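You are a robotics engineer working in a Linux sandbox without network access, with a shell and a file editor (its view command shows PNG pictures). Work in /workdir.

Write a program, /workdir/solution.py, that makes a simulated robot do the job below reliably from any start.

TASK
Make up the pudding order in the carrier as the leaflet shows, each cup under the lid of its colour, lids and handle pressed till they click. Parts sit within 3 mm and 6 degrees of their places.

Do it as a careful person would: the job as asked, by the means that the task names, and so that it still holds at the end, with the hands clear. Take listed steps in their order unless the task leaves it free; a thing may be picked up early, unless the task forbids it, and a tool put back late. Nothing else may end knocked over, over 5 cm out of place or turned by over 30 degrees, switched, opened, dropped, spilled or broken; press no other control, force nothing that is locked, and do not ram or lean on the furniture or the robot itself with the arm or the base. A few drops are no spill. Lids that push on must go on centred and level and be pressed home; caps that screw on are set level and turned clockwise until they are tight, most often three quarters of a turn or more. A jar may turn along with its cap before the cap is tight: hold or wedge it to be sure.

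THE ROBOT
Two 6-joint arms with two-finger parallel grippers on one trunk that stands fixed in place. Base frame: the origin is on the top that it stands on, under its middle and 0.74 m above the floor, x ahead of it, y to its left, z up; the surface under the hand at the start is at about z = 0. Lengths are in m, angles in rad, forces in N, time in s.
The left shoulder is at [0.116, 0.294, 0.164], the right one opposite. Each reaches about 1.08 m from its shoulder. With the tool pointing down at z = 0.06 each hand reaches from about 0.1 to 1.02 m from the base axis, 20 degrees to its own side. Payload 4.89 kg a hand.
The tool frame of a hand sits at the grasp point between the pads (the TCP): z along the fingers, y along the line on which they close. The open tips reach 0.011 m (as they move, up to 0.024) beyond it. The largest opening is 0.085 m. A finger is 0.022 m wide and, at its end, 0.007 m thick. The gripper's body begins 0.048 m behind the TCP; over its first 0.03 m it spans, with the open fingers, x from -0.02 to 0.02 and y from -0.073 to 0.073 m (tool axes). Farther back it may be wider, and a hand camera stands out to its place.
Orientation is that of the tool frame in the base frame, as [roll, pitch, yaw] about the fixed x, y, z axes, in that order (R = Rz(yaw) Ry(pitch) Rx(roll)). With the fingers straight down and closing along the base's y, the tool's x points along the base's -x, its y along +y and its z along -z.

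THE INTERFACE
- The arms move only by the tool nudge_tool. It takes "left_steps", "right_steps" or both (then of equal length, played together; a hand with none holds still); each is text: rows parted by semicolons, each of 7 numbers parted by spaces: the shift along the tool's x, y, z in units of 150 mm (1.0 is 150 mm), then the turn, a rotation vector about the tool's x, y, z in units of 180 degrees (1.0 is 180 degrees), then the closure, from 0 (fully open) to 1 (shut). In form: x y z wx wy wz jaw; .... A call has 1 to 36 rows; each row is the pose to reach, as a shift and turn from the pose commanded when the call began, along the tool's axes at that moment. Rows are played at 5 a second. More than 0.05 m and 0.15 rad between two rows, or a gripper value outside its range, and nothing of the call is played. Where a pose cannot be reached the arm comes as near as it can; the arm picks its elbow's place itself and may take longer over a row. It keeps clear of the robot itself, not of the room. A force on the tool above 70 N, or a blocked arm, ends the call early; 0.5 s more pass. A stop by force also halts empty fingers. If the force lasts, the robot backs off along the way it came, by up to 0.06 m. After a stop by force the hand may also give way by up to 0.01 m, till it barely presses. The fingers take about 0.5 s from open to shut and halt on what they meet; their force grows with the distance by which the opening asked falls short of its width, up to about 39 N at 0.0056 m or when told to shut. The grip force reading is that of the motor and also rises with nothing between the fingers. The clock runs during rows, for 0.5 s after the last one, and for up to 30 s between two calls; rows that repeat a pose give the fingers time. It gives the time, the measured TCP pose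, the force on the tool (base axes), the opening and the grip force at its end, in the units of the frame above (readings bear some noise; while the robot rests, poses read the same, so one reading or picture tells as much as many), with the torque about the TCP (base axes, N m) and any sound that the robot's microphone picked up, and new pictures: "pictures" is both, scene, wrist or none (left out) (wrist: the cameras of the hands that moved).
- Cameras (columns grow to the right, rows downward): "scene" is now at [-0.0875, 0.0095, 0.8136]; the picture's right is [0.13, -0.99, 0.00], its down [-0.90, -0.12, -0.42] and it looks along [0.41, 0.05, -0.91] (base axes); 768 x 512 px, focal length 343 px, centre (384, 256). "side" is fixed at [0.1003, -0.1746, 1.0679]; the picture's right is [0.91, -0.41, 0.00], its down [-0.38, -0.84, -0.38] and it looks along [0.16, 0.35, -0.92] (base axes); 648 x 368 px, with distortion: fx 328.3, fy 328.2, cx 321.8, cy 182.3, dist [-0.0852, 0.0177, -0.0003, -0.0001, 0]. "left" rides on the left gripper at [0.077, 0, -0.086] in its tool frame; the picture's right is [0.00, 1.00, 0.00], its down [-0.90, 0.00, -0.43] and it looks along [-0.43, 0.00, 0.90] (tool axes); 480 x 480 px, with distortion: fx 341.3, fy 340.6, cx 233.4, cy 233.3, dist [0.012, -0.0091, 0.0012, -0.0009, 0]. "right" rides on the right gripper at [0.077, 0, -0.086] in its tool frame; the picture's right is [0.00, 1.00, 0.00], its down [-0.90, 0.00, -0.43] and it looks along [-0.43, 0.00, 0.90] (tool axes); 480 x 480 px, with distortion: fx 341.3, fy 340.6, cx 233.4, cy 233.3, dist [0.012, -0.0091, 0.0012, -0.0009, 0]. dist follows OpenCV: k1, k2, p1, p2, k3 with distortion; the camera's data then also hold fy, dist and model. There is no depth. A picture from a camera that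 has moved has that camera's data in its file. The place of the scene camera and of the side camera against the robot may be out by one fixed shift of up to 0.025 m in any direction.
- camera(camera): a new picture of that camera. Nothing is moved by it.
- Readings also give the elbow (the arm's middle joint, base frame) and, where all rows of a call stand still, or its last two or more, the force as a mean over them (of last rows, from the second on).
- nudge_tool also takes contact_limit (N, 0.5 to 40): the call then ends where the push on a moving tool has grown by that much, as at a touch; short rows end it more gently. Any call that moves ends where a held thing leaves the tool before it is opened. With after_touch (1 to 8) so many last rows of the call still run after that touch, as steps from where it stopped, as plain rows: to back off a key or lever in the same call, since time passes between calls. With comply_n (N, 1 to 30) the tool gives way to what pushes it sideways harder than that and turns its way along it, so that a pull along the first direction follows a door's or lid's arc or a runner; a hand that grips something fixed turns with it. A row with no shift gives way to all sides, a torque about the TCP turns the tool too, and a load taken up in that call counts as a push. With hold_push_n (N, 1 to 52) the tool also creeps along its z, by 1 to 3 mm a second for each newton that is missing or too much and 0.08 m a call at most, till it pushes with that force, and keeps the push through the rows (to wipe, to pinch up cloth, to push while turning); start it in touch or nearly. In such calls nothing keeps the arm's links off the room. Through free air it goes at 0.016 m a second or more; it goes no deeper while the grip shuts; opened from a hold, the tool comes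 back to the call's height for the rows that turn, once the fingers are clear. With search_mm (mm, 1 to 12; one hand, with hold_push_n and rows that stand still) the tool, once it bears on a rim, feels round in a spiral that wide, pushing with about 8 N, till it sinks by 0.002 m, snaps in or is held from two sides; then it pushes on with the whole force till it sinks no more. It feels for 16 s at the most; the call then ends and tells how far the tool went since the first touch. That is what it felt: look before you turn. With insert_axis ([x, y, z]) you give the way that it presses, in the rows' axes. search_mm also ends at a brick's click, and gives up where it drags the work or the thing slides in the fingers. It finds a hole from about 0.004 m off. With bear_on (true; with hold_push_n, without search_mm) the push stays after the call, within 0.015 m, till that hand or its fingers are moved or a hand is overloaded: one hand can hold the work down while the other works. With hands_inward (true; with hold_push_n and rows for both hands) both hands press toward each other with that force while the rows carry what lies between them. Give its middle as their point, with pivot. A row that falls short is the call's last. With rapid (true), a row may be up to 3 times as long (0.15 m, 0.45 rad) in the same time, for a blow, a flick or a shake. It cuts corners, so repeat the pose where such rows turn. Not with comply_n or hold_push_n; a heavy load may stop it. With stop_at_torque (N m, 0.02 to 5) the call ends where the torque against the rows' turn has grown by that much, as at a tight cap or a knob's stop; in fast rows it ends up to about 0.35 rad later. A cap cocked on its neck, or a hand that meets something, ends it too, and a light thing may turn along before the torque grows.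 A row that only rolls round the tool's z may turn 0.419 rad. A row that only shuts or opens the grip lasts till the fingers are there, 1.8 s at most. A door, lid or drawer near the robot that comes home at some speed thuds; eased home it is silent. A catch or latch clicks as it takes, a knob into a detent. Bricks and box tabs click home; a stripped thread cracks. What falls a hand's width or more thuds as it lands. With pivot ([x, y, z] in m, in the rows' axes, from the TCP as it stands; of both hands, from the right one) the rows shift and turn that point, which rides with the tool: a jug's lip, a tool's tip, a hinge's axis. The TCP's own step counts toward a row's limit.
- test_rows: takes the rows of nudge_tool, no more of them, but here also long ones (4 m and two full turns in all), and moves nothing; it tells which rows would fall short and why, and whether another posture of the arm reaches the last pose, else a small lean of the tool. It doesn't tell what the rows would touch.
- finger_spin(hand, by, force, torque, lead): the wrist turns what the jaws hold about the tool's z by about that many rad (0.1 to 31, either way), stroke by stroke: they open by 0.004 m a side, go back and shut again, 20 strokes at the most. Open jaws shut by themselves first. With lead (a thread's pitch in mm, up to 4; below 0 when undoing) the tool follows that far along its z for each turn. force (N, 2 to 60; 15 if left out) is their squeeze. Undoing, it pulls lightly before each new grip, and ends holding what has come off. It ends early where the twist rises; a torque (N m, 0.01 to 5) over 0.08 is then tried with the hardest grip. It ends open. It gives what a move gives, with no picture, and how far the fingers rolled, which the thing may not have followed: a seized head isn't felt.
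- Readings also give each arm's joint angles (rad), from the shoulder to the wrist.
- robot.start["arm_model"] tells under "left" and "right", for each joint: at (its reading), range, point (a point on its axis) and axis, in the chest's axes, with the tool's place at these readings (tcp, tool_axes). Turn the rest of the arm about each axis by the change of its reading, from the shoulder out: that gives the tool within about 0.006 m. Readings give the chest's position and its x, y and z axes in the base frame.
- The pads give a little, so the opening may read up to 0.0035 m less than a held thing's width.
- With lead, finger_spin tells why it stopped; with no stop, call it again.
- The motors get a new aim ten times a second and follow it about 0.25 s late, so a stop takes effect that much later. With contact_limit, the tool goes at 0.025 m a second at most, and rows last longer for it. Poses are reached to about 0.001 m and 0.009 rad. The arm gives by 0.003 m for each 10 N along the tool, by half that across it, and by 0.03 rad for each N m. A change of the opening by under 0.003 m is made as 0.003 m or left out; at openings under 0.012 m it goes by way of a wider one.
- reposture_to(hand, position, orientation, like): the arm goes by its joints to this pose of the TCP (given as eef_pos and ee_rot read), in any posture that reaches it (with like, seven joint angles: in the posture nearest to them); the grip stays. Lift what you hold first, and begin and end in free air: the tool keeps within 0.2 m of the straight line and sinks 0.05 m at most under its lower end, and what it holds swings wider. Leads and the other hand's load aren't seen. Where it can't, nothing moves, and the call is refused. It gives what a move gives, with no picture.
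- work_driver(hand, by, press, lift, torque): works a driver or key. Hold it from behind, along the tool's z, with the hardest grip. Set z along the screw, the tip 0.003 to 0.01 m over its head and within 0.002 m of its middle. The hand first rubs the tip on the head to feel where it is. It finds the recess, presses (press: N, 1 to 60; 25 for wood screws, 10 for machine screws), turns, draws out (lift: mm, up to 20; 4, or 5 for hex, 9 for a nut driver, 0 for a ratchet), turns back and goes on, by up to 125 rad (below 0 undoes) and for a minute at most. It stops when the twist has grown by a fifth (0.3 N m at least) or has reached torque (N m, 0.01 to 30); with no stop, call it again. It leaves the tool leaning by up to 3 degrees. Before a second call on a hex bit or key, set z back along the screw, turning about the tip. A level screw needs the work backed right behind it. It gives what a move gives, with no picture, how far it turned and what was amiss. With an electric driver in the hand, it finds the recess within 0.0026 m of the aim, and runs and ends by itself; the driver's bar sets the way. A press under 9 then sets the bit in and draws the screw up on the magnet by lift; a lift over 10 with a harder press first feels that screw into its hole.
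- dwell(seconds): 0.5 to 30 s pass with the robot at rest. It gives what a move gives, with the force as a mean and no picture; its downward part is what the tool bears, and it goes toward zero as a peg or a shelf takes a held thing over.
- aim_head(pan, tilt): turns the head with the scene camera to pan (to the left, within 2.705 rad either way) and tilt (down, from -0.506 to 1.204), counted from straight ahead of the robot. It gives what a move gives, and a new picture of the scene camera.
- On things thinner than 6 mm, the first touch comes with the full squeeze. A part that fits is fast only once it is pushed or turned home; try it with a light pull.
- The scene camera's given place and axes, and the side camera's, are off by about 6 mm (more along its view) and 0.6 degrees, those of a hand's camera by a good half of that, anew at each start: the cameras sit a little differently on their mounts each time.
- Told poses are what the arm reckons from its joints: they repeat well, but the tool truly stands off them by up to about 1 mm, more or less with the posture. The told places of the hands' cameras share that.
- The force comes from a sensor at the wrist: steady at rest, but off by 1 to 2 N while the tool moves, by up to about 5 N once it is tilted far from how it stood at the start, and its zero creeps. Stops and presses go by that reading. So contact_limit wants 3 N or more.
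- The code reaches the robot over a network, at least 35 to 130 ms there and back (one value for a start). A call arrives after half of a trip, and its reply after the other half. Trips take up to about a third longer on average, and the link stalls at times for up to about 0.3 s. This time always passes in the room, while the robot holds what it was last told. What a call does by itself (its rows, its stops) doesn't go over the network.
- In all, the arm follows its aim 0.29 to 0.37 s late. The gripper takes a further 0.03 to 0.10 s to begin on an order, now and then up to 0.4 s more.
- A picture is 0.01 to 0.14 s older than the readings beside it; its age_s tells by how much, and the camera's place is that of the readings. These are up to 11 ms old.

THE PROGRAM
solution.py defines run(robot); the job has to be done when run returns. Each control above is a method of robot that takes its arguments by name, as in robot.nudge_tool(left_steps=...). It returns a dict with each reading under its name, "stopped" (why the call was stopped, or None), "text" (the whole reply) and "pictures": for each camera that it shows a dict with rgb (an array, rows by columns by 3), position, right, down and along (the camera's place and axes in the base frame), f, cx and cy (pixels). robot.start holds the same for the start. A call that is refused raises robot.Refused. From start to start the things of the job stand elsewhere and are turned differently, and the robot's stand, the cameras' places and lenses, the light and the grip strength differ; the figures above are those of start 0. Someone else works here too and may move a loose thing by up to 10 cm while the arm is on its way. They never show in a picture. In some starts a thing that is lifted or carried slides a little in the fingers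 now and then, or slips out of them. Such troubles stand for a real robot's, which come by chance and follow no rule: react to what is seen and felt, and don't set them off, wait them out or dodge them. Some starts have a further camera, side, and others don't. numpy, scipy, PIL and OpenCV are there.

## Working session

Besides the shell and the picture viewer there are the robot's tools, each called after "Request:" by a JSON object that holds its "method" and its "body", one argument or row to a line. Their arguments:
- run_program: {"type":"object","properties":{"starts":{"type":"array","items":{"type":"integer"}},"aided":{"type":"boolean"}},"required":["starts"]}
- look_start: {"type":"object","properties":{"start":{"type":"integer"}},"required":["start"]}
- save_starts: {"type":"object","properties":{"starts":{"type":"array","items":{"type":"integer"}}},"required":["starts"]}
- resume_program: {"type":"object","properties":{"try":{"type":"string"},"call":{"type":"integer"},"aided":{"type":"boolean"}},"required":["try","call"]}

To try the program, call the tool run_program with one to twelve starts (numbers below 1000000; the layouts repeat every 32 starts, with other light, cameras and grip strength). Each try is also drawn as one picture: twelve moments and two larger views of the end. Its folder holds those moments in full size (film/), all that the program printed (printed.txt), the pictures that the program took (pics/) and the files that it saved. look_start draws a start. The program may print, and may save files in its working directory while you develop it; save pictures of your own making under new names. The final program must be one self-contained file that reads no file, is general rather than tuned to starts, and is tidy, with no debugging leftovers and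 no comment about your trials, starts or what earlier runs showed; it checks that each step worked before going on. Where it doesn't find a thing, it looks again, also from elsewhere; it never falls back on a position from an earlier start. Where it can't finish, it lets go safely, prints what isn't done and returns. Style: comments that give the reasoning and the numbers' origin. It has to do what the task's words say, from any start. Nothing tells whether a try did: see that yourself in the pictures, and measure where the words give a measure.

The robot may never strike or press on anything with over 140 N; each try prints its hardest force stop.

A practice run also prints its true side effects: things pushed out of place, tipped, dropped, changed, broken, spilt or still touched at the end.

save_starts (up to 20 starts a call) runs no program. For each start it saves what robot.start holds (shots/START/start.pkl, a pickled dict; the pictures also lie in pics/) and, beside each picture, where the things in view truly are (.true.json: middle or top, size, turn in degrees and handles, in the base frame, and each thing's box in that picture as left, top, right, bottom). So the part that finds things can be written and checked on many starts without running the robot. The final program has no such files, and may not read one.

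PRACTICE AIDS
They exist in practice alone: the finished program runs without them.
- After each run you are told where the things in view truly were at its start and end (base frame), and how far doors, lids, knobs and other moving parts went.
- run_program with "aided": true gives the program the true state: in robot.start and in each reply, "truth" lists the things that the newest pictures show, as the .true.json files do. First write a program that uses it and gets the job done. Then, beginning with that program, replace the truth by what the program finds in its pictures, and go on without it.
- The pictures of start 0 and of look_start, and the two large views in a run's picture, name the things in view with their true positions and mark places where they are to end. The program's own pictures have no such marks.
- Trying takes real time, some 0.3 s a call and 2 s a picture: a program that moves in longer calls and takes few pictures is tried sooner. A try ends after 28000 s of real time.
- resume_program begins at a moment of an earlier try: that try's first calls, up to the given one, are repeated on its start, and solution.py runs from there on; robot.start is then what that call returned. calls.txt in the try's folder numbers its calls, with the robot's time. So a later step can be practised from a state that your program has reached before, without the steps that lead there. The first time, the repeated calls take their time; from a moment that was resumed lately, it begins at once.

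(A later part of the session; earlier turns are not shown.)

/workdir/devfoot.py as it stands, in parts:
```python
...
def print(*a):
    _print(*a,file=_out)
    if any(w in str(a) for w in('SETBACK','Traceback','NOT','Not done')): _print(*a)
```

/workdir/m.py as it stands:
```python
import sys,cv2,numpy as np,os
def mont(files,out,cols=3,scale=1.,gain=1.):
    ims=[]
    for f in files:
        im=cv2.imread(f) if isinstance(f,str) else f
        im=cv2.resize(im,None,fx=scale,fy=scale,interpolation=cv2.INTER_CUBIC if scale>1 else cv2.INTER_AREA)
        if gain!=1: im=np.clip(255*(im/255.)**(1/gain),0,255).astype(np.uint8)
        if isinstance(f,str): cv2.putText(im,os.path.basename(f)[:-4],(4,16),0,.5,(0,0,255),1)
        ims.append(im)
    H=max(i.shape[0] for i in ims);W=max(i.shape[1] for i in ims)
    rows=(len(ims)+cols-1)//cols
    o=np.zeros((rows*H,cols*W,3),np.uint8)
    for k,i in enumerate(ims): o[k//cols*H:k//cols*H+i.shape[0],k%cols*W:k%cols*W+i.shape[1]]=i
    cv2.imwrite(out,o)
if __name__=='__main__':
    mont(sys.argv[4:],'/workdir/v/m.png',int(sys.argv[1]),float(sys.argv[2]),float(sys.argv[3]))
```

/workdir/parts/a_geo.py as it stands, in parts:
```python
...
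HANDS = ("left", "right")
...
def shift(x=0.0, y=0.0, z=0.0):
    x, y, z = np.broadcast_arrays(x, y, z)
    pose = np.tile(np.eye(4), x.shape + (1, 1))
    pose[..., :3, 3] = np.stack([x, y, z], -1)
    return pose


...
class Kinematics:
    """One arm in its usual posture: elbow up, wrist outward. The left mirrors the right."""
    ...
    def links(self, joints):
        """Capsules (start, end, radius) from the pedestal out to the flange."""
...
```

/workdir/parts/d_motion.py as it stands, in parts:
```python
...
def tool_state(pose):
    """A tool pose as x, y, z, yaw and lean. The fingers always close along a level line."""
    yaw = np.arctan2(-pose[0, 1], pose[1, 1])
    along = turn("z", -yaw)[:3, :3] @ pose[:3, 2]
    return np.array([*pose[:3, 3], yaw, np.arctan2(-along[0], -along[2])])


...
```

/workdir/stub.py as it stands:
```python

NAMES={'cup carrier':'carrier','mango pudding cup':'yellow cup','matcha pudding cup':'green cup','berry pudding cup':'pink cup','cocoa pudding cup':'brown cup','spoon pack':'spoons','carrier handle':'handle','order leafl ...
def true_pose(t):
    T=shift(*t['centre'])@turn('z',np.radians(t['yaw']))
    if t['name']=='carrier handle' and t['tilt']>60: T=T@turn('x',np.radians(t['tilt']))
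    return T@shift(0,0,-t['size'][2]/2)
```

Request:
{"method": "run_program", "body": {
  "starts": [0,1,4,5,9,12,14,15],
  "aided": true
}}

```text
start 0: the program ran to its end; ended at 430 s after 230 calls; force stops 0; side effects: none; picture: runs/010_start0/film.png
truly, at the start (base frame, m): cup carrier middle [0.342, 0.109, 0.015], turned -101.0 degrees; mango pudding cup middle [0.227, 0.289, 0.03], turned -114.0 degrees; matcha pudding cup middle [0.21, 0.386, 0.03], turned -25.0 degrees; berry pudding cup middle [0.396, 0.391, 0.03], turned 23.0 degrees; cocoa pudding cup middle [0.416, 0.282, 0.03], turned -80.0 degrees; spoon pack middle [0.195, 0.496, 0.044], turned -105.0 degrees; yellow pudding lid middle [0.136, 0.049, 0.008], turned 157.0 degrees; green pudding lid middle [0.282, -0.085, 0.008], turned -108.0 degrees; pink pudding lid middle [0.166, -0.083, 0.008], turned -124.0 degrees; brown pudding lid middle [0.15, -0.288, 0.008], turned 41.0 degrees; carrier handle middle [0.413, -0.156, 0.011], turned 179.0 degrees; order leaflet middle [0.603, 0.113, 0.133], turned -82.0 degrees
truly, at the end (base frame, m): cup carrier middle [0.343, 0.109, 0.015], turned -101.0 degrees; mango pudding cup middle [0.396, 0.145, 0.034], turned -146.0 degrees; matcha pudding cup middle [0.379, 0.056, 0.034], turned 169.0 degrees; berry pudding cup middle [0.307, 0.163, 0.034], turned 109.0 degrees; cocoa pudding cup middle [0.289, 0.073, 0.034], turned 138.0 degrees; spoon pack middle [0.268, 0.124, 0.048], turned -101.0 degrees; yellow pudding lid middle [0.396, 0.145, 0.068], turned -161.0 degrees; green pudding lid middle [0.379, 0.056, 0.068], turned -116.0 degrees; pink pudding lid middle [0.307, 0.163, 0.068], turned -56.0 degrees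; brown pudding lid middle [0.289, 0.073, 0.068], turned -11.0 degrees; carrier handle middle [0.343, 0.109, 0.064], turned -101.0 degrees

start 1: the program ran to its end; ended at 452 s after 236 calls; force stops 0; side effects: none; picture: runs/010_start1/film.png
truly, at the start (base frame, m): cup carrier middle [0.372, 0.102, 0.015], turned -14.0 degrees; mango pudding cup middle [0.284, 0.4, 0.03], turned 69.0 degrees; matcha pudding cup middle [0.432, 0.371, 0.03], turned -111.0 degrees; berry pudding cup middle [0.283, 0.27, 0.03], turned -80.0 degrees; cocoa pudding cup middle [0.255, 0.554, 0.03], turned -139.0 degrees; spoon pack middle [0.185, 0.407, 0.044], turned -83.0 degrees; yellow pudding lid middle [0.233, -0.374, 0.008], turned -151.0 degrees; green pudding lid middle [0.283, -0.073, 0.008], turned 91.0 degrees; pink pudding lid middle [0.178, -0.243, 0.008], turned -154.0 degrees; brown pudding lid middle [0.165, 0.04, 0.008], turned -117.0 degrees; carrier handle middle [0.507, -0.198, 0.011], turned -153.0 degrees; order leaflet middle [0.606, 0.188, 0.133], turned -92.0 degrees; handle holder middle [0.31, -0.265, 0.01], turned 90.0 degrees
truly, at the end (base frame, m): cup carrier middle [0.372, 0.103, 0.015], turned -14.0 degrees; mango pudding cup middle [0.339, 0.158, 0.034], turned 121.0 degrees; matcha pudding cup middle [0.427, 0.136, 0.034], turned -104.0 degrees; berry pudding cup middle [0.317, 0.069, 0.034], turned 61.0 degrees; cocoa pudding cup middle [0.406, 0.047, 0.034], turned 106.0 degrees; spoon pack middle [0.354, 0.028, 0.048], turned 166.0 degrees; yellow pudding lid middle [0.339, 0.158, 0.068], turned 76.0 degrees; green pudding lid middle [0.427, 0.136, 0.068], turned 90.0 degrees; pink pudding lid middle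 [0.317, 0.069, 0.068], turned 121.0 degrees; brown pudding lid middle [0.406, 0.047, 0.068], turned -104.0 degrees; carrier handle middle [0.372, 0.103, 0.064], turned -14.0 degrees

start 4: the program ran to its end; ended at 502 s after 253 calls; force stops 0; side effects: none; picture: runs/010_start4/film.png
truly, at the start (base frame, m): cup carrier middle [0.342, -0.065, 0.015], turned -98.0 degrees; mango pudding cup middle [0.11, 0.275, 0.03], turned -50.0 degrees; matcha pudding cup middle [0.43, 0.094, 0.03], turned -178.0 degrees; berry pudding cup middle [0.38, 0.228, 0.03], turned -53.0 degrees; cocoa pudding cup middle [0.275, 0.095, 0.03], turned -13.0 degrees; spoon pack middle [0.294, 0.285, 0.044], turned -88.0 degrees; yellow pudding lid middle [0.345, -0.268, 0.008], turned 59.0 degrees; green pudding lid middle [0.152, -0.177, 0.008], turned 154.0 degrees; pink pudding lid middle [0.452, -0.246, 0.008], turned 166.0 degrees; brown pudding lid middle [0.17, -0.335, 0.008], turned -136.0 degrees; carrier handle middle [0.48, -0.462, 0.011], turned 109.0 degrees; order leaflet middle [0.627, -0.102, 0.133], turned -95.0 degrees; handle holder middle [0.31, -0.465, 0.01], turned 90.0 degrees
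truly, at the end (base frame, m): cup carrier middle [0.342, -0.066, 0.015], turned -98.0 degrees; mango pudding cup middle [0.394, -0.026, 0.034], turned -83.0 degrees; matcha pudding cup middle [0.382, -0.118, 0.034], turned 156.0 degrees; berry pudding cup middle [0.303, -0.014, 0.034], turned 67.0 degrees; cocoa pudding cup middle [0.291, -0.105, 0.034], turned -84.0 degrees; spoon pack middle [0.265, -0.055, 0.048], turned -98.0 degrees; yellow pudding lid middle [0.394, -0.026, 0.068], turned 97.0 degrees; green pudding lid middle [0.382, -0.118, 0.068], turned 172.0 degrees; pink pudding lid middle [0.303, -0.014, 0.068], turned -82.0 degrees; brown pudding lid middle [0.291, -0.105, 0.068], turned -128.0 degrees; carrier handle middle [0.342, -0.066, 0.064], turned -97.0 degrees
SETBACK the left arm was stopped: stopped in row 7 (left hand): the held thing left the tool; the commanded pose is now the measured one

start 5: the program ran to its end; ended at 399 s after 241 calls; force stops 0; side effects: none; picture: runs/010_start5/film.png
truly, at the start (base frame, m): cup carrier middle [0.346, 0.126, 0.015], turned 170.0 degrees; matcha pudding cup middle [0.319, 0.317, 0.03], turned 162.0 degrees; berry pudding cup middle [0.423, 0.411, 0.03], turned 166.0 degrees; cocoa pudding cup middle [0.363, 0.556, 0.03], turned 96.0 degrees; spoon pack middle [0.442, 0.486, 0.044], turned -70.0 degrees; yellow pudding lid middle [0.145, -0.229, 0.008], turned 168.0 degrees; green pudding lid middle [0.281, -0.053, 0.008], turned -145.0 degrees; pink pudding lid middle [0.537, -0.171, 0.008], turned -88.0 degrees; brown pudding lid middle [0.091, 0.077, 0.008], turned -88.0 degrees; carrier handle middle [0.348, -0.284, 0.011], turned 155.0 degrees; order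 leaflet middle [0.643, 0.135, 0.133], turned -94.0 degrees; handle holder middle [0.31, -0.265, 0.01], turned 90.0 degrees
truly, at the end (base frame, m): cup carrier middle [0.347, 0.126, 0.015], turned 170.0 degrees; mango pudding cup middle [0.118, 0.292, 0.03], turned -82.0 degrees; matcha pudding cup middle [0.294, 0.089, 0.034], turned 19.0 degrees; berry pudding cup middle [0.4, 0.164, 0.034], turned 170.0 degrees; cocoa pudding cup middle [0.31, 0.179, 0.034], turned 155.0 degrees; spoon pack middle [0.361, 0.202, 0.048], turned -10.0 degrees; yellow pudding lid middle [0.385, 0.073, 0.038], turned -161.0 degrees; green pudding lid middle [0.294, 0.089, 0.068], turned 141.0 degrees; pink pudding lid middle [0.4, 0.164, 0.068], turned -70.0 degrees; brown pudding lid middle [0.31, 0.179, 0.068], turned -84.0 degrees; carrier handle middle [0.347, 0.126, 0.064], turned -11.0 degrees
SETBACK no arm can bring the yellow cup to its place
SETBACK no arm can bring the yellow cup to its place
SETBACK no arm can bring the yellow cup to its place

start 9: the program ran to its end; ended at 576 s after 296 calls; force stops 0; side effects: none; picture: runs/010_start9/film.png
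truly, at the start (base frame, m): cup carrier middle [0.216, 0.006, 0.015], turned -85.0 degrees; mango pudding cup middle [0.404, 0.471, 0.03], turned -84.0 degrees; matcha pudding cup middle [0.438, 0.384, 0.03], turned -4.0 degrees; berry pudding cup middle [0.384, 0.262, 0.03], turned 157.0 degrees; cocoa pudding cup middle [0.208, 0.181, 0.03], turned 70.0 degrees; spoon pack middle [0.187, 0.342, 0.044], turned -87.0 degrees; yellow pudding lid middle [0.385, -0.131, 0.008], turned 177.0 degrees; green pudding lid middle [0.176, -0.162, 0.008], turned -25.0 degrees; pink pudding lid middle [0.287, -0.168, 0.008], turned -170.0 degrees; brown pudding lid middle [0.476, -0.266, 0.008], turned -34.0 degrees; carrier handle middle [0.301, -0.461, 0.012], turned -10.0 degrees; order leaflet middle [0.619, 0.057, 0.133], turned -91.0 degrees; handle holder middle [0.309, -0.378, 0.01], turned 119.0 degrees
truly, at the end (base frame, m): cup carrier middle [0.216, 0.007, 0.015], turned -85.0 degrees; mango pudding cup middle [0.257, 0.057, 0.034], turned -114.0 degrees; matcha pudding cup middle [0.266, -0.036, 0.034], turned -53.0 degrees; berry pudding cup middle [0.166, 0.048, 0.034], turned -55.0 degrees; cocoa pudding cup middle [0.174, -0.043, 0.034], turned -10.0 degrees; spoon pack middle [0.139, -0.001, 0.047], turned -85.0 degrees; yellow pudding lid middle [0.257, 0.057, 0.068], turned -164.0 degrees; green pudding lid middle [0.266, -0.036, 0.068], turned 5.0 degrees; pink pudding lid middle [0.166, 0.048, 0.068], turned -70.0 degrees; brown pudding lid middle [0.174, -0.043, 0.068], turned -130.0 degrees; carrier handle middle [0.216, 0.007, 0.064], turned -85.0 degrees
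SETBACK the left arm fell short of a pose
SETBACK the left arm was stopped: stopped in row 27 (left hand): the arm was blocked (upper arm on something outside); the commanded pose is now the measured one
SETBACK the left arm was stopped: stopped in row 27 (left hand): the arm was blocked (upper arm on something outside); the commanded pose is now the measured one
SETBACK the right arm was stopped: stopped in row 14 (right hand): the held thing left the tool; the commanded pose is now the measured one

start 12: the program ran to its end; ended at 24 s after 10 calls; force stops 0; side effects: none; picture: runs/010_start12/film.png
truly, at the start (base frame, m): cup carrier middle [0.321, 0.02, 0.015], turned -85.0 degrees; mango pudding cup middle [0.145, 0.218, 0.03], turned 50.0 degrees; matcha pudding cup middle [0.39, 0.352, 0.03], turned -158.0 degrees; berry pudding cup middle [0.382, 0.194, 0.03], turned -9.0 degrees; cocoa pudding cup middle [0.377, 0.479, 0.03], turned -115.0 degrees; spoon pack middle [0.332, 0.284, 0.044], turned -99.0 degrees; yellow pudding lid middle [0.429, -0.28, 0.008], turned -63.0 degrees; green pudding lid middle [0.205, -0.155, 0.008], turned -16.0 degrees; pink pudding lid middle [0.138, -0.295, 0.008], turned -34.0 degrees; brown pudding lid middle [0.389, -0.164, 0.008], turned 70.0 degrees; carrier handle middle [0.254, -0.391, 0.011], turned 21.0 degrees; order leaflet middle [0.627, -0.011, 0.133], turned -92.0 degrees
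truly, at the end (base frame, m): cup carrier middle [0.321, 0.02, 0.015], turned -85.0 degrees; mango pudding cup middle [0.145, 0.218, 0.03], turned 50.0 degrees; matcha pudding cup middle [0.39, 0.352, 0.03], turned -158.0 degrees; berry pudding cup middle [0.382, 0.194, 0.03], turned -9.0 degrees; cocoa pudding cup middle [0.377, 0.479, 0.03], turned -115.0 degrees; spoon pack middle [0.332, 0.284, 0.044], turned -99.0 degrees; yellow pudding lid middle [0.429, -0.28, 0.008], turned -63.0 degrees; green pudding lid middle [0.205, -0.155, 0.008], turned -16.0 degrees; pink pudding lid middle [0.138, -0.295, 0.008], turned -34.0 degrees; brown pudding lid middle [0.389, -0.164, 0.008], turned 70.0 degrees; carrier handle middle [0.254, -0.391, 0.011], turned 21.0 degrees; red tape gun middle [0.264, 0.974, 0.029], turned 10.0 degrees
Traceback (most recent call last):
  File "solution.py", line 855, in run
    try: _run(p)
         ~~~~^^^
  File "solution.py", line 830, in run
    Job(robot).do()
    ~~~~~~~~~~~~~^^
  File "solution.py", line 814, in do
    self.place(part)
    ~~~~~~~~~~^^^^^^
  File "solution.py", line 804, in place
    self.take(arm, part, grasp)
    ~~~~~~~~~^^^^^^^^^^^^^^^^^^
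  File "solution.py", line 725, in take
    self.eyes.check(arm, part)
    ~~~~~~~~~~~~~~~^^^^^^^^^^^
  File "solution.py", line 544, in check
    def check(s,arm,part): s.take(s.rig.call('camera',camera=arm.hand),part)
                           ~~~~~~^^^^^^^^^^^^^^^^^^^^^^^^^^^^^^^^^^^^^^^^^^^
  File "solution.py", line 532, in take
    th=by[NAMES[t['name']]];T=true_pose(t)
          ~~~~~^^^^^^^^^^^
KeyError: 'red tape gun'

start 14: the program ran to its end; ended at 467 s after 235 calls; force stops 0; side effects: none; picture: runs/010_start14/film.png
truly, at the start (base frame, m): cup carrier middle [0.316, 0.119, 0.015], turned -92.0 degrees; mango pudding cup middle [0.252, 0.269, 0.03], turned 0.0 degrees; matcha pudding cup middle [0.457, 0.303, 0.03], turned -163.0 degrees; berry pudding cup middle [0.36, 0.292, 0.03], turned -70.0 degrees; cocoa pudding cup middle [0.317, 0.408, 0.03], turned -76.0 degrees; spoon pack middle [0.267, 0.346, 0.044], turned -90.0 degrees; yellow pudding lid middle [0.327, -0.159, 0.008], turned -17.0 degrees; green pudding lid middle [0.115, 0.028, 0.008], turned -109.0 degrees; pink pudding lid middle [0.133, -0.188, 0.008], turned 99.0 degrees; brown pudding lid middle [0.443, -0.073, 0.008], turned -101.0 degrees; carrier handle middle [0.175, -0.353, 0.011], turned 173.0 degrees; order leaflet middle [0.611, 0.046, 0.133], turned -90.0 degrees; handle holder middle [0.31, -0.265, 0.01], turned 90.0 degrees
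truly, at the end (base frame, m): cup carrier middle [0.316, 0.118, 0.015], turned -92.0 degrees; mango pudding cup middle [0.364, 0.164, 0.034], turned -17.0 degrees; matcha pudding cup middle [0.361, 0.071, 0.034], turned 163.0 degrees; berry pudding cup middle [0.271, 0.166, 0.034], turned 43.0 degrees; cocoa pudding cup middle [0.268, 0.074, 0.034], turned 134.0 degrees; spoon pack middle [0.239, 0.12, 0.048], turned -92.0 degrees; yellow pudding lid middle [0.364, 0.164, 0.068], turned -11.0 degrees; green pudding lid middle [0.361, 0.071, 0.068], turned 155.0 degrees; pink pudding lid middle [0.271, 0.166, 0.068], turned -76.0 degrees; brown pudding lid middle [0.268, 0.074, 0.068], turned 73.0 degrees; carrier handle middle [0.316, 0.118, 0.064], turned 88.0 degrees

start 15: the program ran to its end; ended at 79 s after 39 calls; force stops 0; side effects: none; picture: runs/010_start15/film.png
truly, at the start (base frame, m): cup carrier middle [0.286, 0.033, 0.015], turned 15.0 degrees; mango pudding cup middle [0.202, 0.44, 0.03], turned 20.0 degrees; matcha pudding cup middle [0.172, 0.282, 0.03], turned -174.0 degrees; berry pudding cup middle [0.26, 0.213, 0.03], turned -17.0 degrees; cocoa pudding cup middle [0.406, 0.329, 0.03], turned 158.0 degrees; spoon pack middle [0.333, 0.346, 0.044], turned -81.0 degrees; yellow pudding lid middle [0.439, -0.227, 0.008], turned 160.0 degrees; green pudding lid middle [0.111, 0.012, 0.008], turned 19.0 degrees; pink pudding lid middle [0.065, -0.17, 0.008], turned -107.0 degrees; brown pudding lid middle [0.286, -0.147, 0.008], turned 23.0 degrees; carrier handle middle [0.318, -0.437, 0.011], turned -139.0 degrees; order leaflet middle [0.581, 0.06, 0.133], turned -86.0 degrees
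truly, at the end (base frame, m): cup carrier middle [0.286, 0.033, 0.015], turned 15.0 degrees; mango pudding cup middle [0.23, 0.065, 0.034], turned -180.0 degrees; matcha pudding cup middle [0.179, 0.279, 0.03], turned -161.0 degrees; berry pudding cup middle [0.26, 0.213, 0.03], turned -17.0 degrees; cocoa pudding cup middle [0.406, 0.329, 0.03], turned 158.0 degrees; spoon pack middle [0.333, 0.346, 0.044], turned -81.0 degrees; yellow pudding lid middle [0.439, -0.227, 0.008], turned 160.0 degrees; green pudding lid middle [0.111, 0.012, 0.008], turned 19.0 degrees; pink pudding lid middle [0.065, -0.17, 0.008], turned -107.0 degrees; brown pudding lid middle [0.286, -0.147, 0.008], turned 23.0 degrees; carrier handle middle [0.318, -0.437, 0.011], turned -139.0 degrees
SETBACK the right arm was stopped: stopped in row 6 (right hand): the held thing left the tool; the commanded pose is now the measured one
Traceback (most recent call last):
  File "solution.py", line 814, in do
    self.place(part)
    ~~~~~~~~~~^^^^^^
  File "solution.py", line 804, in place
    self.take(arm, part, grasp)
    ~~~~~~~~~^^^^^^^^^^^^^^^^^^
  File "solution.py", line 739, in take
    arm.straight(hover)
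    ~~~~~~~~~~~~^^^^^^^
  File "solution.py", line 479, in straight
    self.follow(sweep([first, last]))
    ~~~~~~~~~~~^^^^^^^^^^^^^^^^^^^^^^
  File "solution.py", line 474, in follow
    raise Setback(f"the {self.hand} arm was stopped: {self.rig.reply['stopped']}")
<run_path>.Setback: the right arm was stopped: stopped in row 6 (right hand): the held thing left the tool; the commanded pose is now the measured one

During handling of the above exception, another exception occurred:

Traceback (most recent call last):
  File "solution.py", line 855, in run
    try: _run(p)
         ~~~~^^^
  File "solution.py", line 830, in run
    Job(robot).do()
    ~~~~~~~~~~~~~^^
  File "solution.py", line 824, in do
    self.eyes.survey(self)
    ~~~~~~~~~~~~~~~~^^^^^^
  File "solution.py", line 547, in survey
    for arm,v in zip(s.rig.arms,views): arm.travel(state_pose(v))
                                        ~~~~~~~~~~^^^^^^^^^^^^^^^
  File "solution.py", line 488, in travel
    self.follow(poses)
    ~~~~~~~~~~~^^^^^^^
  File "solution.py", line 473, in follow
    if self.play([*poses, poses[-1]]):
       ~~~~~~~~~^^^^^^^^^^^^^^^^^^^^^
  File "solution.py", line 465, in play
    raise Setback(f"the {self.hand} arm fell short of a pose")
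<run_path>.Setback: the left arm fell short of a pose
```

```bash
cd /workdir; for r in runs/010*; do echo "== $r"; grep -hE "MOVED|SLID|SETBACK|call|REST|press|width" $r/notes.txt | cut -c1-260; done
```

```text
== runs/010_start0
   press -0.0005 [-2.18  1.76 22.68] ['snap']
   press -0.0003 [-1.79  0.37 17.78] ['snap']
   press -0.0001 [-0.87 -1.21 12.36] ['snap']
REST [ 0.1419 -0.1757  0.7     0.7    -0.    ]
   press -0.0001 [-4.    2.63 19.66] ['snap']
      held handle off [-34.8  -0.3   1.8] tilt 2 w 0.0136 <<<<< SLID
      MOVED leaflet [0.603  0.113  0.0005] [0.617  0.113  0.0005] tilt 0 time 393.3 [array([ 0.2976, -0.0602,  0.1843]), array([ 0.2187, -0.0601,  0.2201])]
   press -0.0 [-3.52 -1.63 21.07] ['snap']
== runs/010_start1
      MOVED spoons [0.186 0.409 0.   ] [ 0.184  0.405 -0.001] tilt 3 time 147.2 [array([0.2552, 0.554 , 0.0599]), array([ 0.4486, -0.6279,  0.4195])]
      MOVED spoons [ 0.184  0.405 -0.001] [0.186 0.409 0.   ] tilt 3 time 152.2 [array([0.2669, 0.5716, 0.1637]), array([ 0.4487, -0.6276,  0.4198])]
   press -0.0003 [-3.02  2.46 21.01] ['snap']
   press -0.0001 [-1.6  -1.02 19.5 ] ['snap']
   press -0.0005 [-2.21  3.37 19.92] ['snap']
   press 0.0003 [-1.41  0.31 18.53] ['snap']
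   press 0.0007 [-2.25 -3.62 12.35] ['snap']
== runs/010_start12
Traceback (most recent call last):
== runs/010_start14
   press -0.0 [-1.57 -2.62 11.86] ['snap']
   press -0.0006 [-2.3  -2.91 12.82] ['snap']
   press 0.0001 [-1.37  1.53 14.26] ['snap']
   press -0.0001 [ 0.02 -4.44 19.23] ['snap']
REST [ 0.2584 -0.2052  0.68    0.35   -0.    ]
   press 0.0003 [-1.96 -0.21 20.82] ['snap']
== runs/010_start15
REST [ 0.1418  0.1759  0.7    -0.7    -0.    ]
   [call 34 t 71.7 heard None | stopped in row 6 (right hand): the held thing left the tool; the commanded pose is now the measured one [] ]
SETBACK the right arm was stopped: stopped in row 6 (right hand): the held thing left the tool; the commanded pose is now the measured one
      held green cup off [-1.5 -8.4 98.7] tilt 0 w 0.0565 <<<<< SLID
width 0.0565
   [call 39 t 79.0 heard None | None ['row 9 (row 9: the arm would meet the other arm; short by 0.022 m and 0.105 rad)'] ]
Traceback (most recent call last):
Traceback (most recent call last):
== runs/010_start4
   [call 70 t 145.9 heard None | stopped in row 7 (left hand): the held thing left the tool; the commanded pose is now the measured one [] ]
SETBACK the left arm was stopped: stopped in row 7 (left hand): the held thing left the tool; the commanded pose is now the measured one
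      held brown cup off [  2.4   9.1 104.3] tilt 0 w 0.0568 <<<<< SLID
width 0.0568
      MOVED brown cup [0.275 0.095 0.   ] [0.281 0.102 0.   ] tilt 0 time 160.4 [array([0.4201, 0.4002, 0.4203]), array([ 0.4202, -0.4   ,  0.4208])]
   press 0.0006 [-1.41 -2.75 12.78] ['snap']
   press -0.0004 [-3.57  3.64 19.21] ['snap']
   press -0.0008 [-2.01 -2.72 17.84] ['snap']
REST [ 0.2582 -0.2051  0.68    0.35   -0.    ]
   press 0.0 [-1.53  3.83 13.26] ['snap']
   press -0.0003 [-4.14  5.78 25.32] ['snap']
== runs/010_start5
SETBACK no arm can bring the yellow cup to its place
SETBACK no arm can bring the yellow cup to its place
SETBACK no arm can bring the yellow cup to its place
   press -0.0267 [-0.19  0.38  0.62] []
   press -0.0005 [-2.88  2.14 15.  ] ['snap']
   press 0.0001 [-1.47 -1.21 15.33] ['snap']
   press -0.0003 [-2.7  -2.09 16.12] ['snap']
   press -0.0 [-3.12 -5.19 23.98] ['snap']
== runs/010_start9
      MOVED pink cup [0.384 0.262 0.   ] [0.343 0.335 0.   ] tilt 0 time 94.0 [array([0.3841, 0.2624, 0.0584]), array([ 0.4204, -0.4003,  0.4198])]
      held pink cup off [  0.1   0.3 104.9] tilt 0 w 0.0568 <<<<< SLID
      held pink cup off [ 125.7 -311.6  105. ] tilt 0 w 0.0568 <<<<< SLID
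   [call 58 t 108.5 heard None | None ['row 11 (row 11: the arm would meet the other arm; short by 0.028 m and 0.0 rad)'] ]
SETBACK the left arm fell short of a pose
      held pink cup off [  93.5 -236.9   29.1] tilt 0 w 0.0568 <<<<< SLID
width 0.0568
   [call 107 t 203.2 heard None | stopped in row 27 (left hand): the arm was blocked (upper arm on something outside); the commanded pose is now the measured one [] ]
SETBACK the left arm was stopped: stopped in row 27 (left hand): the arm was blocked (upper arm on something outside); the commanded pose is now the measured one
   press 0.0 [-1.93 -2.91 13.03] ['snap']
   press -0.0005 [-2.72  3.91 18.44] ['snap']
   [call 162 t 300.8 heard None | stopped in row 27 (left hand): the arm was blocked (upper arm on something outside); the commanded pose is now the measured one [] ]
SETBACK the left arm was stopped: stopped in row 27 (left hand): the arm was blocked (upper arm on something outside); the commanded pose is now the measured one
   press 0.0003 [-1.2  -0.26 13.2 ] ['snap']
   [call 203 t 372.9 heard thud | stopped in row 14 (right hand): the held thing left the tool; the commanded pose is now the measured one [] ]
SETBACK the right arm was stopped: stopped in row 14 (right hand): the held thing left the tool; the commanded pose is now the measured one
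      held brown lid off [ 12.6 -19.9 109.7] tilt 0 w 0.0461 <<<<< SLID
width 0.0461
      MOVED brown lid [ 0.476 -0.266  0.   ] [ 0.374 -0.194  0.   ] tilt 0 time 387.0 [array([0.4197, 0.3998, 0.4195]), array([ 0.4204, -0.3993,  0.4203])]
   press -0.0005 [-1.31 -2.55 14.28] ['snap']
REST [ 0.1419  0.1759  0.7    -0.7    -0.    ]
   press 0.0004 [-1.41 -4.75 18.73] ['snap']
```

```bash
cd /workdir && cat > lg.py <<'EOF'
import pickle,sys,numpy as np
exec(open('parts/a_geo.py').read());exec(open('parts/b_things.py').read());exec(open('parts/d_motion.py').read());exec(open('stub.py').read())
np.set_printoptions(precision=3,suppress=True,linewidth=220)
def load(r): return pickle.load(open(f'runs/{r}/log.pkl','rb'))
def pose(e,h):
    T=shift(*e[h+'_eef_pos']);T[:3,:3]=Rotation.from_euler('xyz',e[h+'_ee_rot']).as_matrix();return T
if __name__=='__main__':
    L=load(sys.argv[1])
    for e in L[int(sys.argv[2]):int(sys.argv[3])+1]:
        if 'left_eef_pos' in e:
            print(e['call'][0],e['call'][1][:6],'t%.0f'%e['time'],*[f"{h[0]} {tool_state(pose(e,h))} w{e[h+'_gripper_width']*1000:.0f}"+(f" q{np.delete(e[h+'_joint angles'],2)}" if len(sys.argv)>4 and sys.argv[4]==h[0] else '') for h in HANDS],(e.get('stopped') or '')[:0])
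EOF
python3 lg.py 010_start9 56 58 l; python3 lg.py 010_start9 105 107 l; python3 lg.py 010_start9 160 162 l; echo; python3 lg.py 010_start15 37 39 r;echo; python3 lg.py 010_start0 192 208; python3 lg.py 010_start1 58 72 l | awk 'NR%2'; ls runs/010_start0/film
```

```text
56 nudge_ t105 l [ 0.128  0.122  0.268  2.973 -0.003] w57 q[ 0.892 -0.532  2.154  1.616  1.571 -2.419] r [ 0.42  -0.4    0.42  -1.57   0.201] w85 
58 nudge_ t108 l [-0.006 -0.092  0.3    2.966 -0.003] w57 q[ 1.435  0.019  1.672  1.693  1.567 -1.883] r [ 0.42  -0.4    0.42  -1.57   0.201] w85 
105 nudge_ t197 l [ 0.174 -0.044  0.163 -2.011  0.008] w73 q[ 1.049  0.033  2.023  2.049  1.576 -0.962] r [ 0.42  -0.4    0.42  -1.569  0.201] w85 
107 nudge_ t203 l [ 0.427  0.571  0.4    0.566 -0.005] w73 q[-0.74  -0.272  1.669  1.401  1.564 -0.173] r [ 0.421 -0.4    0.42  -1.569  0.201] w85 
160 nudge_ t294 l [ 0.267 -0.035  0.148 -0.704  0.005] w65 q[0.867 0.101 1.995 2.093 1.56  0.164] r [ 0.244 -0.82   0.42  -1.445  0.002] w64 
162 nudge_ t301 l [0.438 0.602 0.409 0.744 0.002] w65 q[-0.778 -0.208  1.597  1.386  1.562 -0.037] r [ 0.244 -0.82   0.42  -1.445  0.002] w64 

37 nudge_ t75 l [ 0.141  0.177  0.7   -0.701  0.004] w85 r [0.171 0.282 0.158 1.153 0.002] w73 q[1.225 0.562 1.332 1.892 1.573 0.073] 
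38 nudge_ t76 l [ 0.141  0.177  0.7   -0.701  0.004] w85 r [0.171 0.282 0.2   1.153 0.002] w73 q[1.225 0.532 1.264 1.796 1.573 0.073] 
39 nudge_ t79 l [0.245 0.26  0.596 0.145 0.077] w85 r [0.171 0.282 0.2   1.153 0.002] w73 q[1.225 0.532 1.264 1.796 1.573 0.073] 

192 nudge_ t359 l [ 0.413 -0.157  0.12  -1.587 -0.004] w30 r [ 0.144 -0.179  0.699  0.7   -0.   ] w65 
194 nudge_ t361 l [ 0.413 -0.159  0.12  -1.587  0.007] w30 r [ 0.145 -0.179  0.699  0.7   -0.   ] w65 
195 nudge_ t362 l [ 0.413 -0.157  0.121 -1.594 -0.004] w30 r [ 0.144 -0.179  0.699  0.7   -0.   ] w65 
196 nudge_ t368 l [ 0.412 -0.158  0.028 -1.587 -0.002] w30 r [ 0.145 -0.179  0.699  0.7   -0.   ] w65 
198 nudge_ t369 l [ 0.412 -0.158  0.028 -1.587 -0.002] w14 r [ 0.145 -0.179  0.699  0.7   -0.   ] w65 
199 nudge_ t372 l [ 0.413 -0.158  0.12  -1.587  0.005] w14 r [ 0.145 -0.179  0.699  0.7   -0.   ] w65 
201 nudge_ t377 l [ 0.237 -0.06   0.186  0.002  1.603] w14 r [ 0.145 -0.179  0.699  0.7   -0.   ] w65 
202 nudge_ t381 l [ 0.237 -0.06   0.186  0.002  1.603] w14 r [ 0.22  -0.059  0.313  1.57  -0.003] w30 
205 nudge_ t387 l [ 0.237 -0.06   0.186  0.     1.602] w14 r [ 0.218 -0.06   0.22   1.575  0.002] w30 
207 nudge_ t389 l [ 0.237 -0.06   0.186 -0.     1.601] w14 r [ 0.219 -0.06   0.221  1.576  0.002] w16 
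208 nudge_ t390 l [ 0.237 -0.06   0.185 -0.     1.599] w40 r [ 0.219 -0.06   0.221  1.576  0.003] w16 
59 nudge_ t118 l [0.443 0.399 0.5   0.298 0.002] w73 q[-0.302 -0.229  1.368  1.138  1.569 -0.003] r [ 0.314  0.068  0.098 -2.859 -0.005] w62 
61 nudge_ t123 l [0.443 0.399 0.5   0.298 0.002] w73 q[-0.302 -0.229  1.368  1.138  1.569 -0.003] r [ 0.314  0.068  0.062 -2.859 -0.005] w74 
63 nudge_ t126 l [0.443 0.399 0.5   0.298 0.002] w73 q[-0.302 -0.229  1.368  1.138  1.569 -0.003] r [ 0.315  0.068  0.162 -2.868 -0.005] w74 
66 nudge_ t135 l [0.443 0.399 0.5   0.298 0.002] w73 q[-0.302 -0.229  1.368  1.138  1.569 -0.003] r [ 0.449 -0.628  0.42  -0.801 -0.002] w74 
69 nudge_ t141 l [0.267 0.572 0.164 0.978 0.197] w80 q[-1.147 -0.496  2.37   1.681  1.604 -0.168] r [ 0.449 -0.628  0.42  -0.8   -0.002] w74 
72 nudge_ t149 l [0.255 0.554 0.06  0.977 0.202] w61 q[-1.157 -0.379  2.615  2.037  1.607 -0.176] r [ 0.449 -0.628  0.419 -0.8   -0.002] w74 
00_0s.png
01_26s.png
02_48s.png
03_76s.png
04_100s.png
05_131s.png
06_159s.png
07_203s.png
08_239s.png
09_299s.png
10_355s.png
11_430s.png
```

View /workdir/runs/010_start9/film.png

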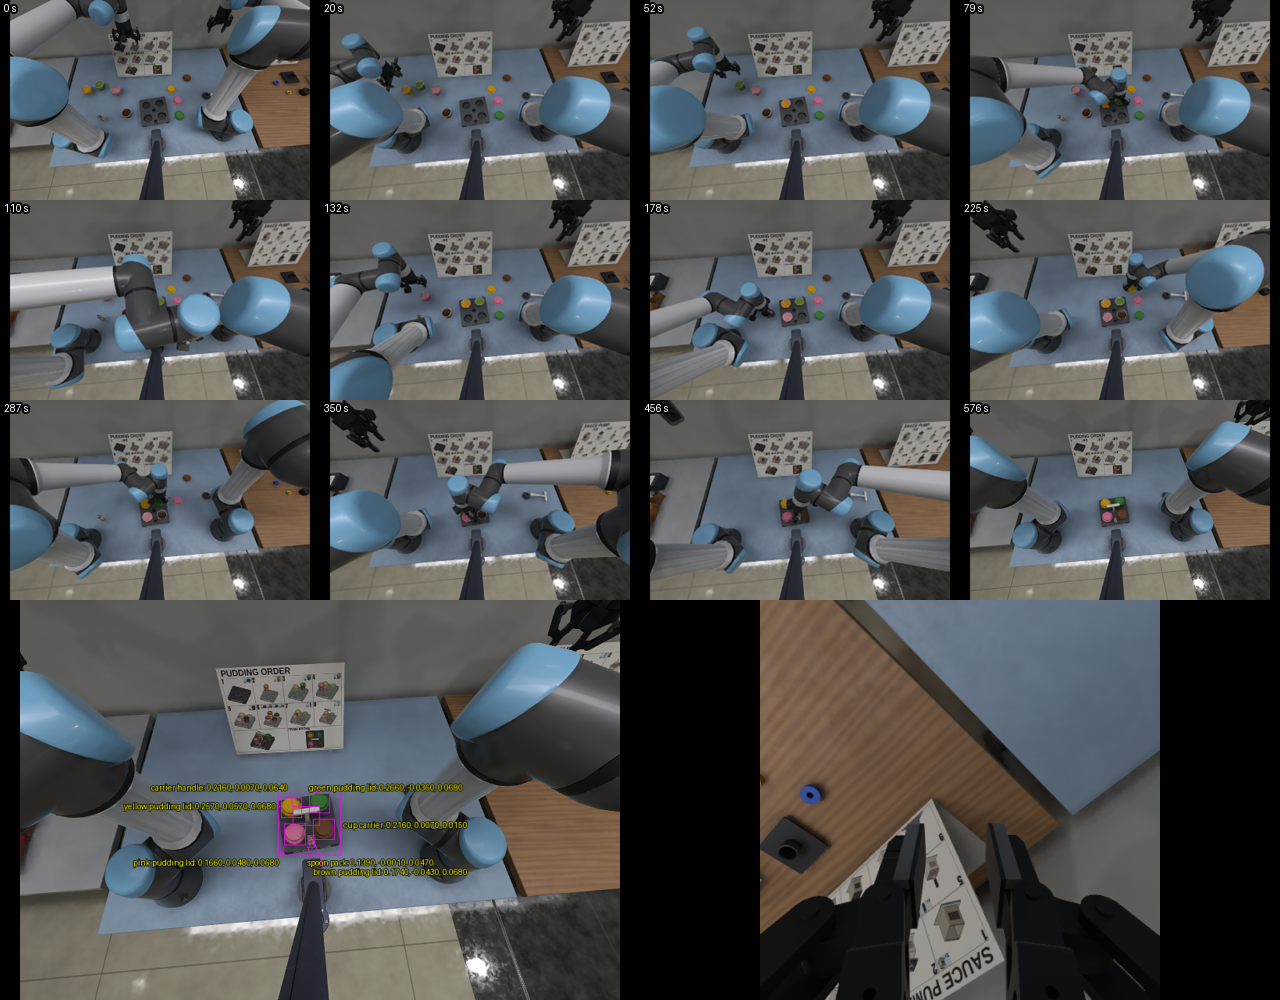

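```bash
cd /workdir && cat > t2.py <<'EOF'
from lg import *
def track(r,name):
    last=None
    for e in load(r):
        for t in e.get('truth',[]) if e['pictures'] else []:
            if NAMES.get(t['name'])==name:
                v=(t['centre'],t['yaw'],t['tilt'])
                if v!=last: print(r,e['call'][0],round(e['time']),v)
                last=v
track('010_start9','spoons');track('010_start1','spoons');track('010_start0','leaflet');track('010_start0','handle')
L=load('010_start0')
for e in L[199:203]: print(e['call'][0],e.get('left_force'),np.delete(e['left_joint angles'],2))
k=Kinematics(pickle.load(open('shots/0/start.pkl','rb')),'left')
for s,e,r in k.links(np.delete(L[201]['left_joint angles'],2)): print(s,e,r)
EOF
python3 t2.py; python3 m.py 2 1 1.3 runs/010_start0/pics/200_left.png runs/010_start0/pics/203_left.png runs/010_start0/pics/204_right.png runs/010_start0/pics/206_right.png
```

```text
010_start9 0 0 ([0.187, 0.342, 0.044], -87.0, 0)Traceback (most recent call last):
  File "/workdir/t2.py", line 10, in <module>
    track('010_start9','spoons');track('010_start1','spoons');track('010_start0','leaflet');track('010_start0','handle')
    ~~~~~^^^^^^^^^^^^^^^^^^^^^^^
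  File "/workdir/t2.py", line 8, in track
    if v!=last: print(r,e['call'][0],round(e['time']),v)
                                           ~^^^^^^^^
KeyError: 'time'
[ WARN:0@0.005] global loadsave.cpp:275 findDecoder imread_('runs/010_start0/pics/200_left.png'): can't open/read file: check file path/integrity
Traceback (most recent call last):
  File "/workdir/m.py", line 16, in <module>
    mont(sys.argv[4:],'/workdir/v/m.png',int(sys.argv[1]),float(sys.argv[2]),float(sys.argv[3]))
    ~~~~^^^^^^^^^^^^^^^^^^^^^^^^^^^^^^^^^^^^^^^^^^^^^^^^^^^^^^^^^^^^^^^^^^^^^^^^^^^^^^^^^^^^^^^^
  File "/workdir/m.py", line 6, in mont
    im=cv2.resize(im,None,fx=scale,fy=scale,interpolation=cv2.INTER_CUBIC if scale>1 else cv2.INTER_AREA)
cv2.error: OpenCV(4.12.0) /io/opencv/modules/imgproc/src/resize.cpp:4208: error: (-215:Assertion failed) !ssize.empty() in function 'resize'
```

View /workdir/v/m.png

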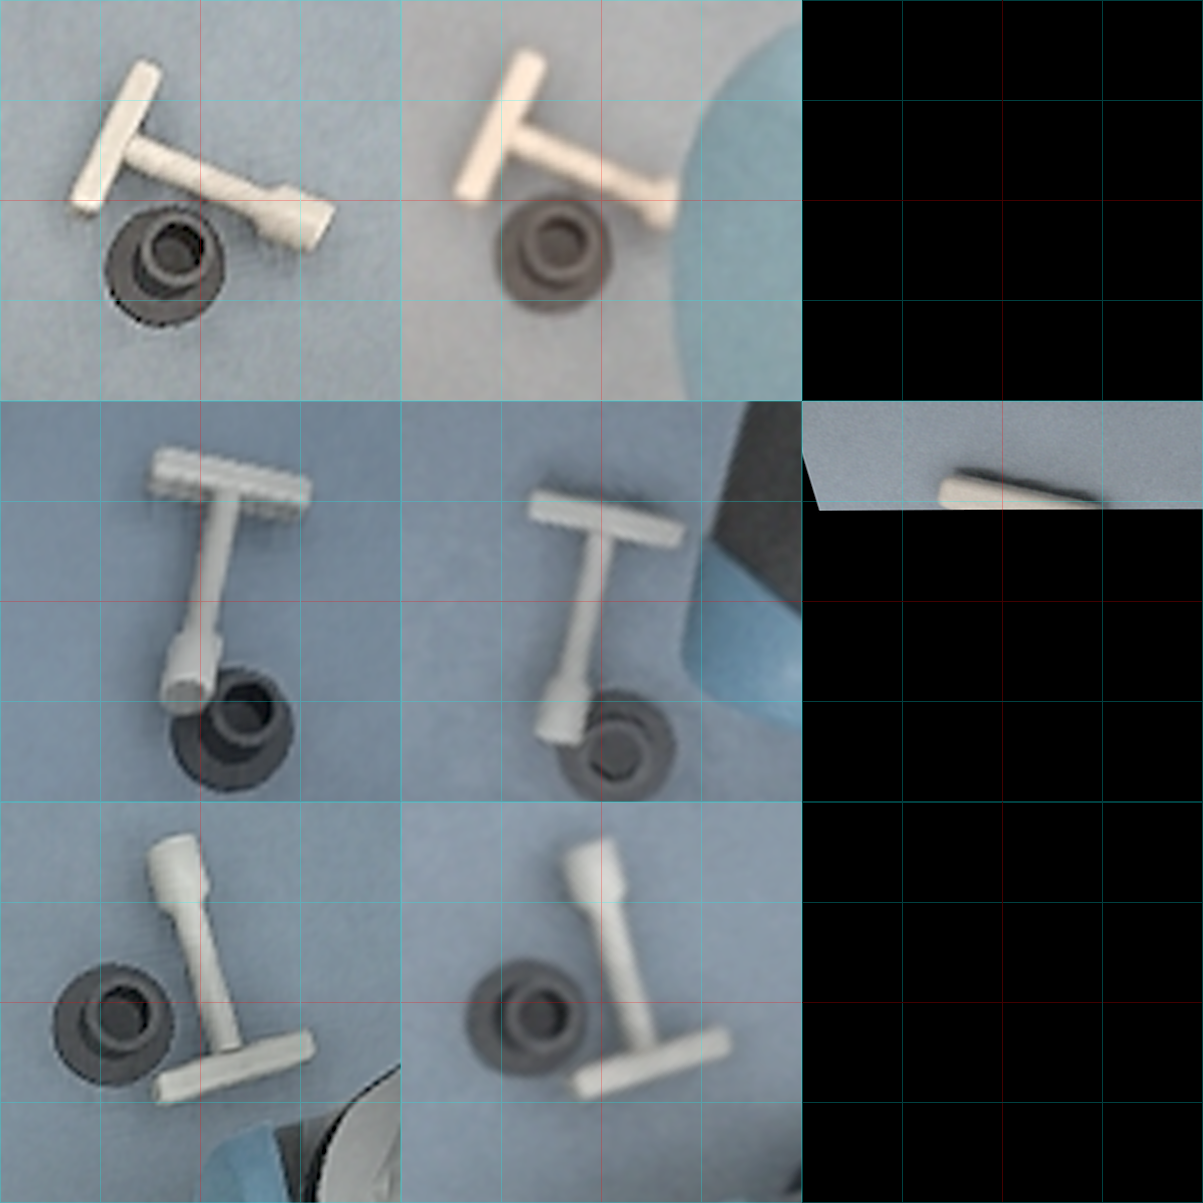

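```bash
cd /workdir && sed -i "s/round(e\['time'\])/e.get('time')/" t2.py && python3 t2.py; ls runs/010_start0/pics | wc -l; ls runs/010_start0/pics | tail -12; python3 -c "
from lg import *
L=load('010_start0');print([e['call'][0] for e in L if e['pictures']]);print(L[200].keys());print({k:v for k,v in L[200]['pictures']['left'].items()})"; tail -12 runs/010_start0/calls.txt | cut -c1-150
```

```text
010_start9 0 0.0 ([0.187, 0.342, 0.044], -87.0, 0)
010_start9 113 None ([0.187, 0.343, 0.043], -89.0, 0)
010_start9 169 None ([0.187, 0.343, 0.043], -91.0, 1)
010_start9 247 None ([0.185, 0.321, 0.149], -91.0, 1)
010_start9 249 None ([0.14, -0.001, 0.149], -85.0, 1)
010_start9 256 None ([0.139, -0.001, 0.047], -85.0, 1)
010_start1 0 0.0 ([0.185, 0.407, 0.044], -83.0, 0)
010_start1 68 None ([0.186, 0.409, 0.044], -80.0, 3)
010_start1 71 None ([0.184, 0.405, 0.043], -81.0, 3)
010_start1 75 None ([0.186, 0.409, 0.044], -80.0, 3)
010_start1 77 None ([0.186, 0.407, 0.044], -81.0, 0)
010_start1 192 None ([0.257, 0.419, 0.148], -80.0, 1)
010_start1 194 None ([0.352, 0.026, 0.149], 166.0, 1)
010_start1 201 None ([0.354, 0.027, 0.048], 166.0, 0)
010_start1 234 None ([0.354, 0.028, 0.048], 166.0, 0)
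010_start0 0 0.0 ([0.603, 0.113, 0.133], -82.0, 0)
010_start0 211 None ([0.617, 0.113, 0.133], -80.0, 0)
010_start0 0 0.0 ([0.413, -0.156, 0.011], 179.0, 92)
010_start0 200 None ([0.413, -0.156, 0.103], 179.0, 92)
010_start0 203 None ([0.218, -0.06, 0.154], -98.0, 2)
010_start0 211 None ([0.219, -0.06, 0.152], -90.0, 0)
010_start0 215 None ([0.342, 0.108, 0.164], -101.0, 0)
010_start0 228 None ([0.343, 0.109, 0.064], -101.0, 0)
199 [-0.1, -0.3, 0.1] [ 0.822  0.524  1.492  2.007  1.567 -0.763]
124
239_right.json
239_right.png
241_right.json
241_right.png
246_left.json
246_left.png
247_right.json
247_right.png
251_right.json
251_right.png
265_right.json
265_right.png
[0, 7, 8, 9, 12, 16, 19, 21, 28, 30, 33, 37, 40, 46, 49, 53, 56, 58, 65, 67, 70, 73, 75, 81, 83, 86, 90, 92, 104, 106, 110, 114, 116, 127, 130, 134, 138, 140, 150, 154, 157, 161, 163, 174, 176, 180, 183, 185, 191, 193, 197, 200, 203, 204, 206, 211, 212, 215, 228]
dict_keys(['stopped', 'taken', 'truth', 'call', 'pictures', 'belief', 'loads'])
{'position': array([ 0.415, -0.081,  0.207]), 'right': array([ 1.   , -0.015, -0.008]), 'down': array([-0.01 , -0.904,  0.427]), 'along': array([-0.013, -0.426, -0.904]), 'f': 341.3, 'cx': 233.4, 'cy': 233.3, 'fy': 340.6, 'dist': array([ 0.012, -0.009,  0.001, -0.001,  0.   ]), 'model': 'radial', 'age_s': 0.104, 'rgb': None}
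219 410.0 s nudge_tool
220 411.3 s nudge_tool
221 412.7 s nudge_tool
222 414.0 s nudge_tool
223 415.4 s nudge_tool
224 416.5 s nudge_tool
225 418.1 s nudge_tool
226 420.2 s nudge_tool
227 421.4 s nudge_tool
228 421.5 s camera
229 423.0 s nudge_tool
230 429.6 s nudge_toolTraceback (most recent call last):
  File "/workdir/t2.py", line 12, in <module>
    for e in L[199:203]: print(e['call'][0],e.get('left_force'),np.delete(e['left_joint angles'],2))
                                                                          ~^^^^^^^^^^^^^^^^^^^^^
KeyError: 'left_joint angles'
```

```bash
cd /workdir && cat >> lg.py <<'EOF'
def pictures(r):
    """log entries with pictures: (call, cam, picture dict with rgb file, entry, last reading)"""
    import glob,os
    L=load(r);files=sorted(glob.glob(f'runs/{r}/pics/*.png'),key=lambda f:int(os.path.basename(f).split('_')[0]));out=[];last=None
    for e in L:
        if 'left_eef_pos' in e: last=e
        for c,p in e['pictures'].items():
            f=next(f for f in files if f.endswith('_'+c+'.png'));files.remove(f)
            out.append((e['call'][0],c,dict(p,file=f),e,last))
    return out
EOF
cat > t3.py <<'EOF'
from lg import *
import m
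P=pictures('010_start0');w=[p for p in P if p[1] in HANDS and p[0]>0]
m.mont([p[2]['file'] for p in w if p[0] in(8,9,12,16,19,21,28,86,90,92,104,106,174,176,183,185,193,197,200,203,204,206,212,215)],'v/m.png',6,.6)
EOF
python3 t3.py
```

```text
(no output)
```

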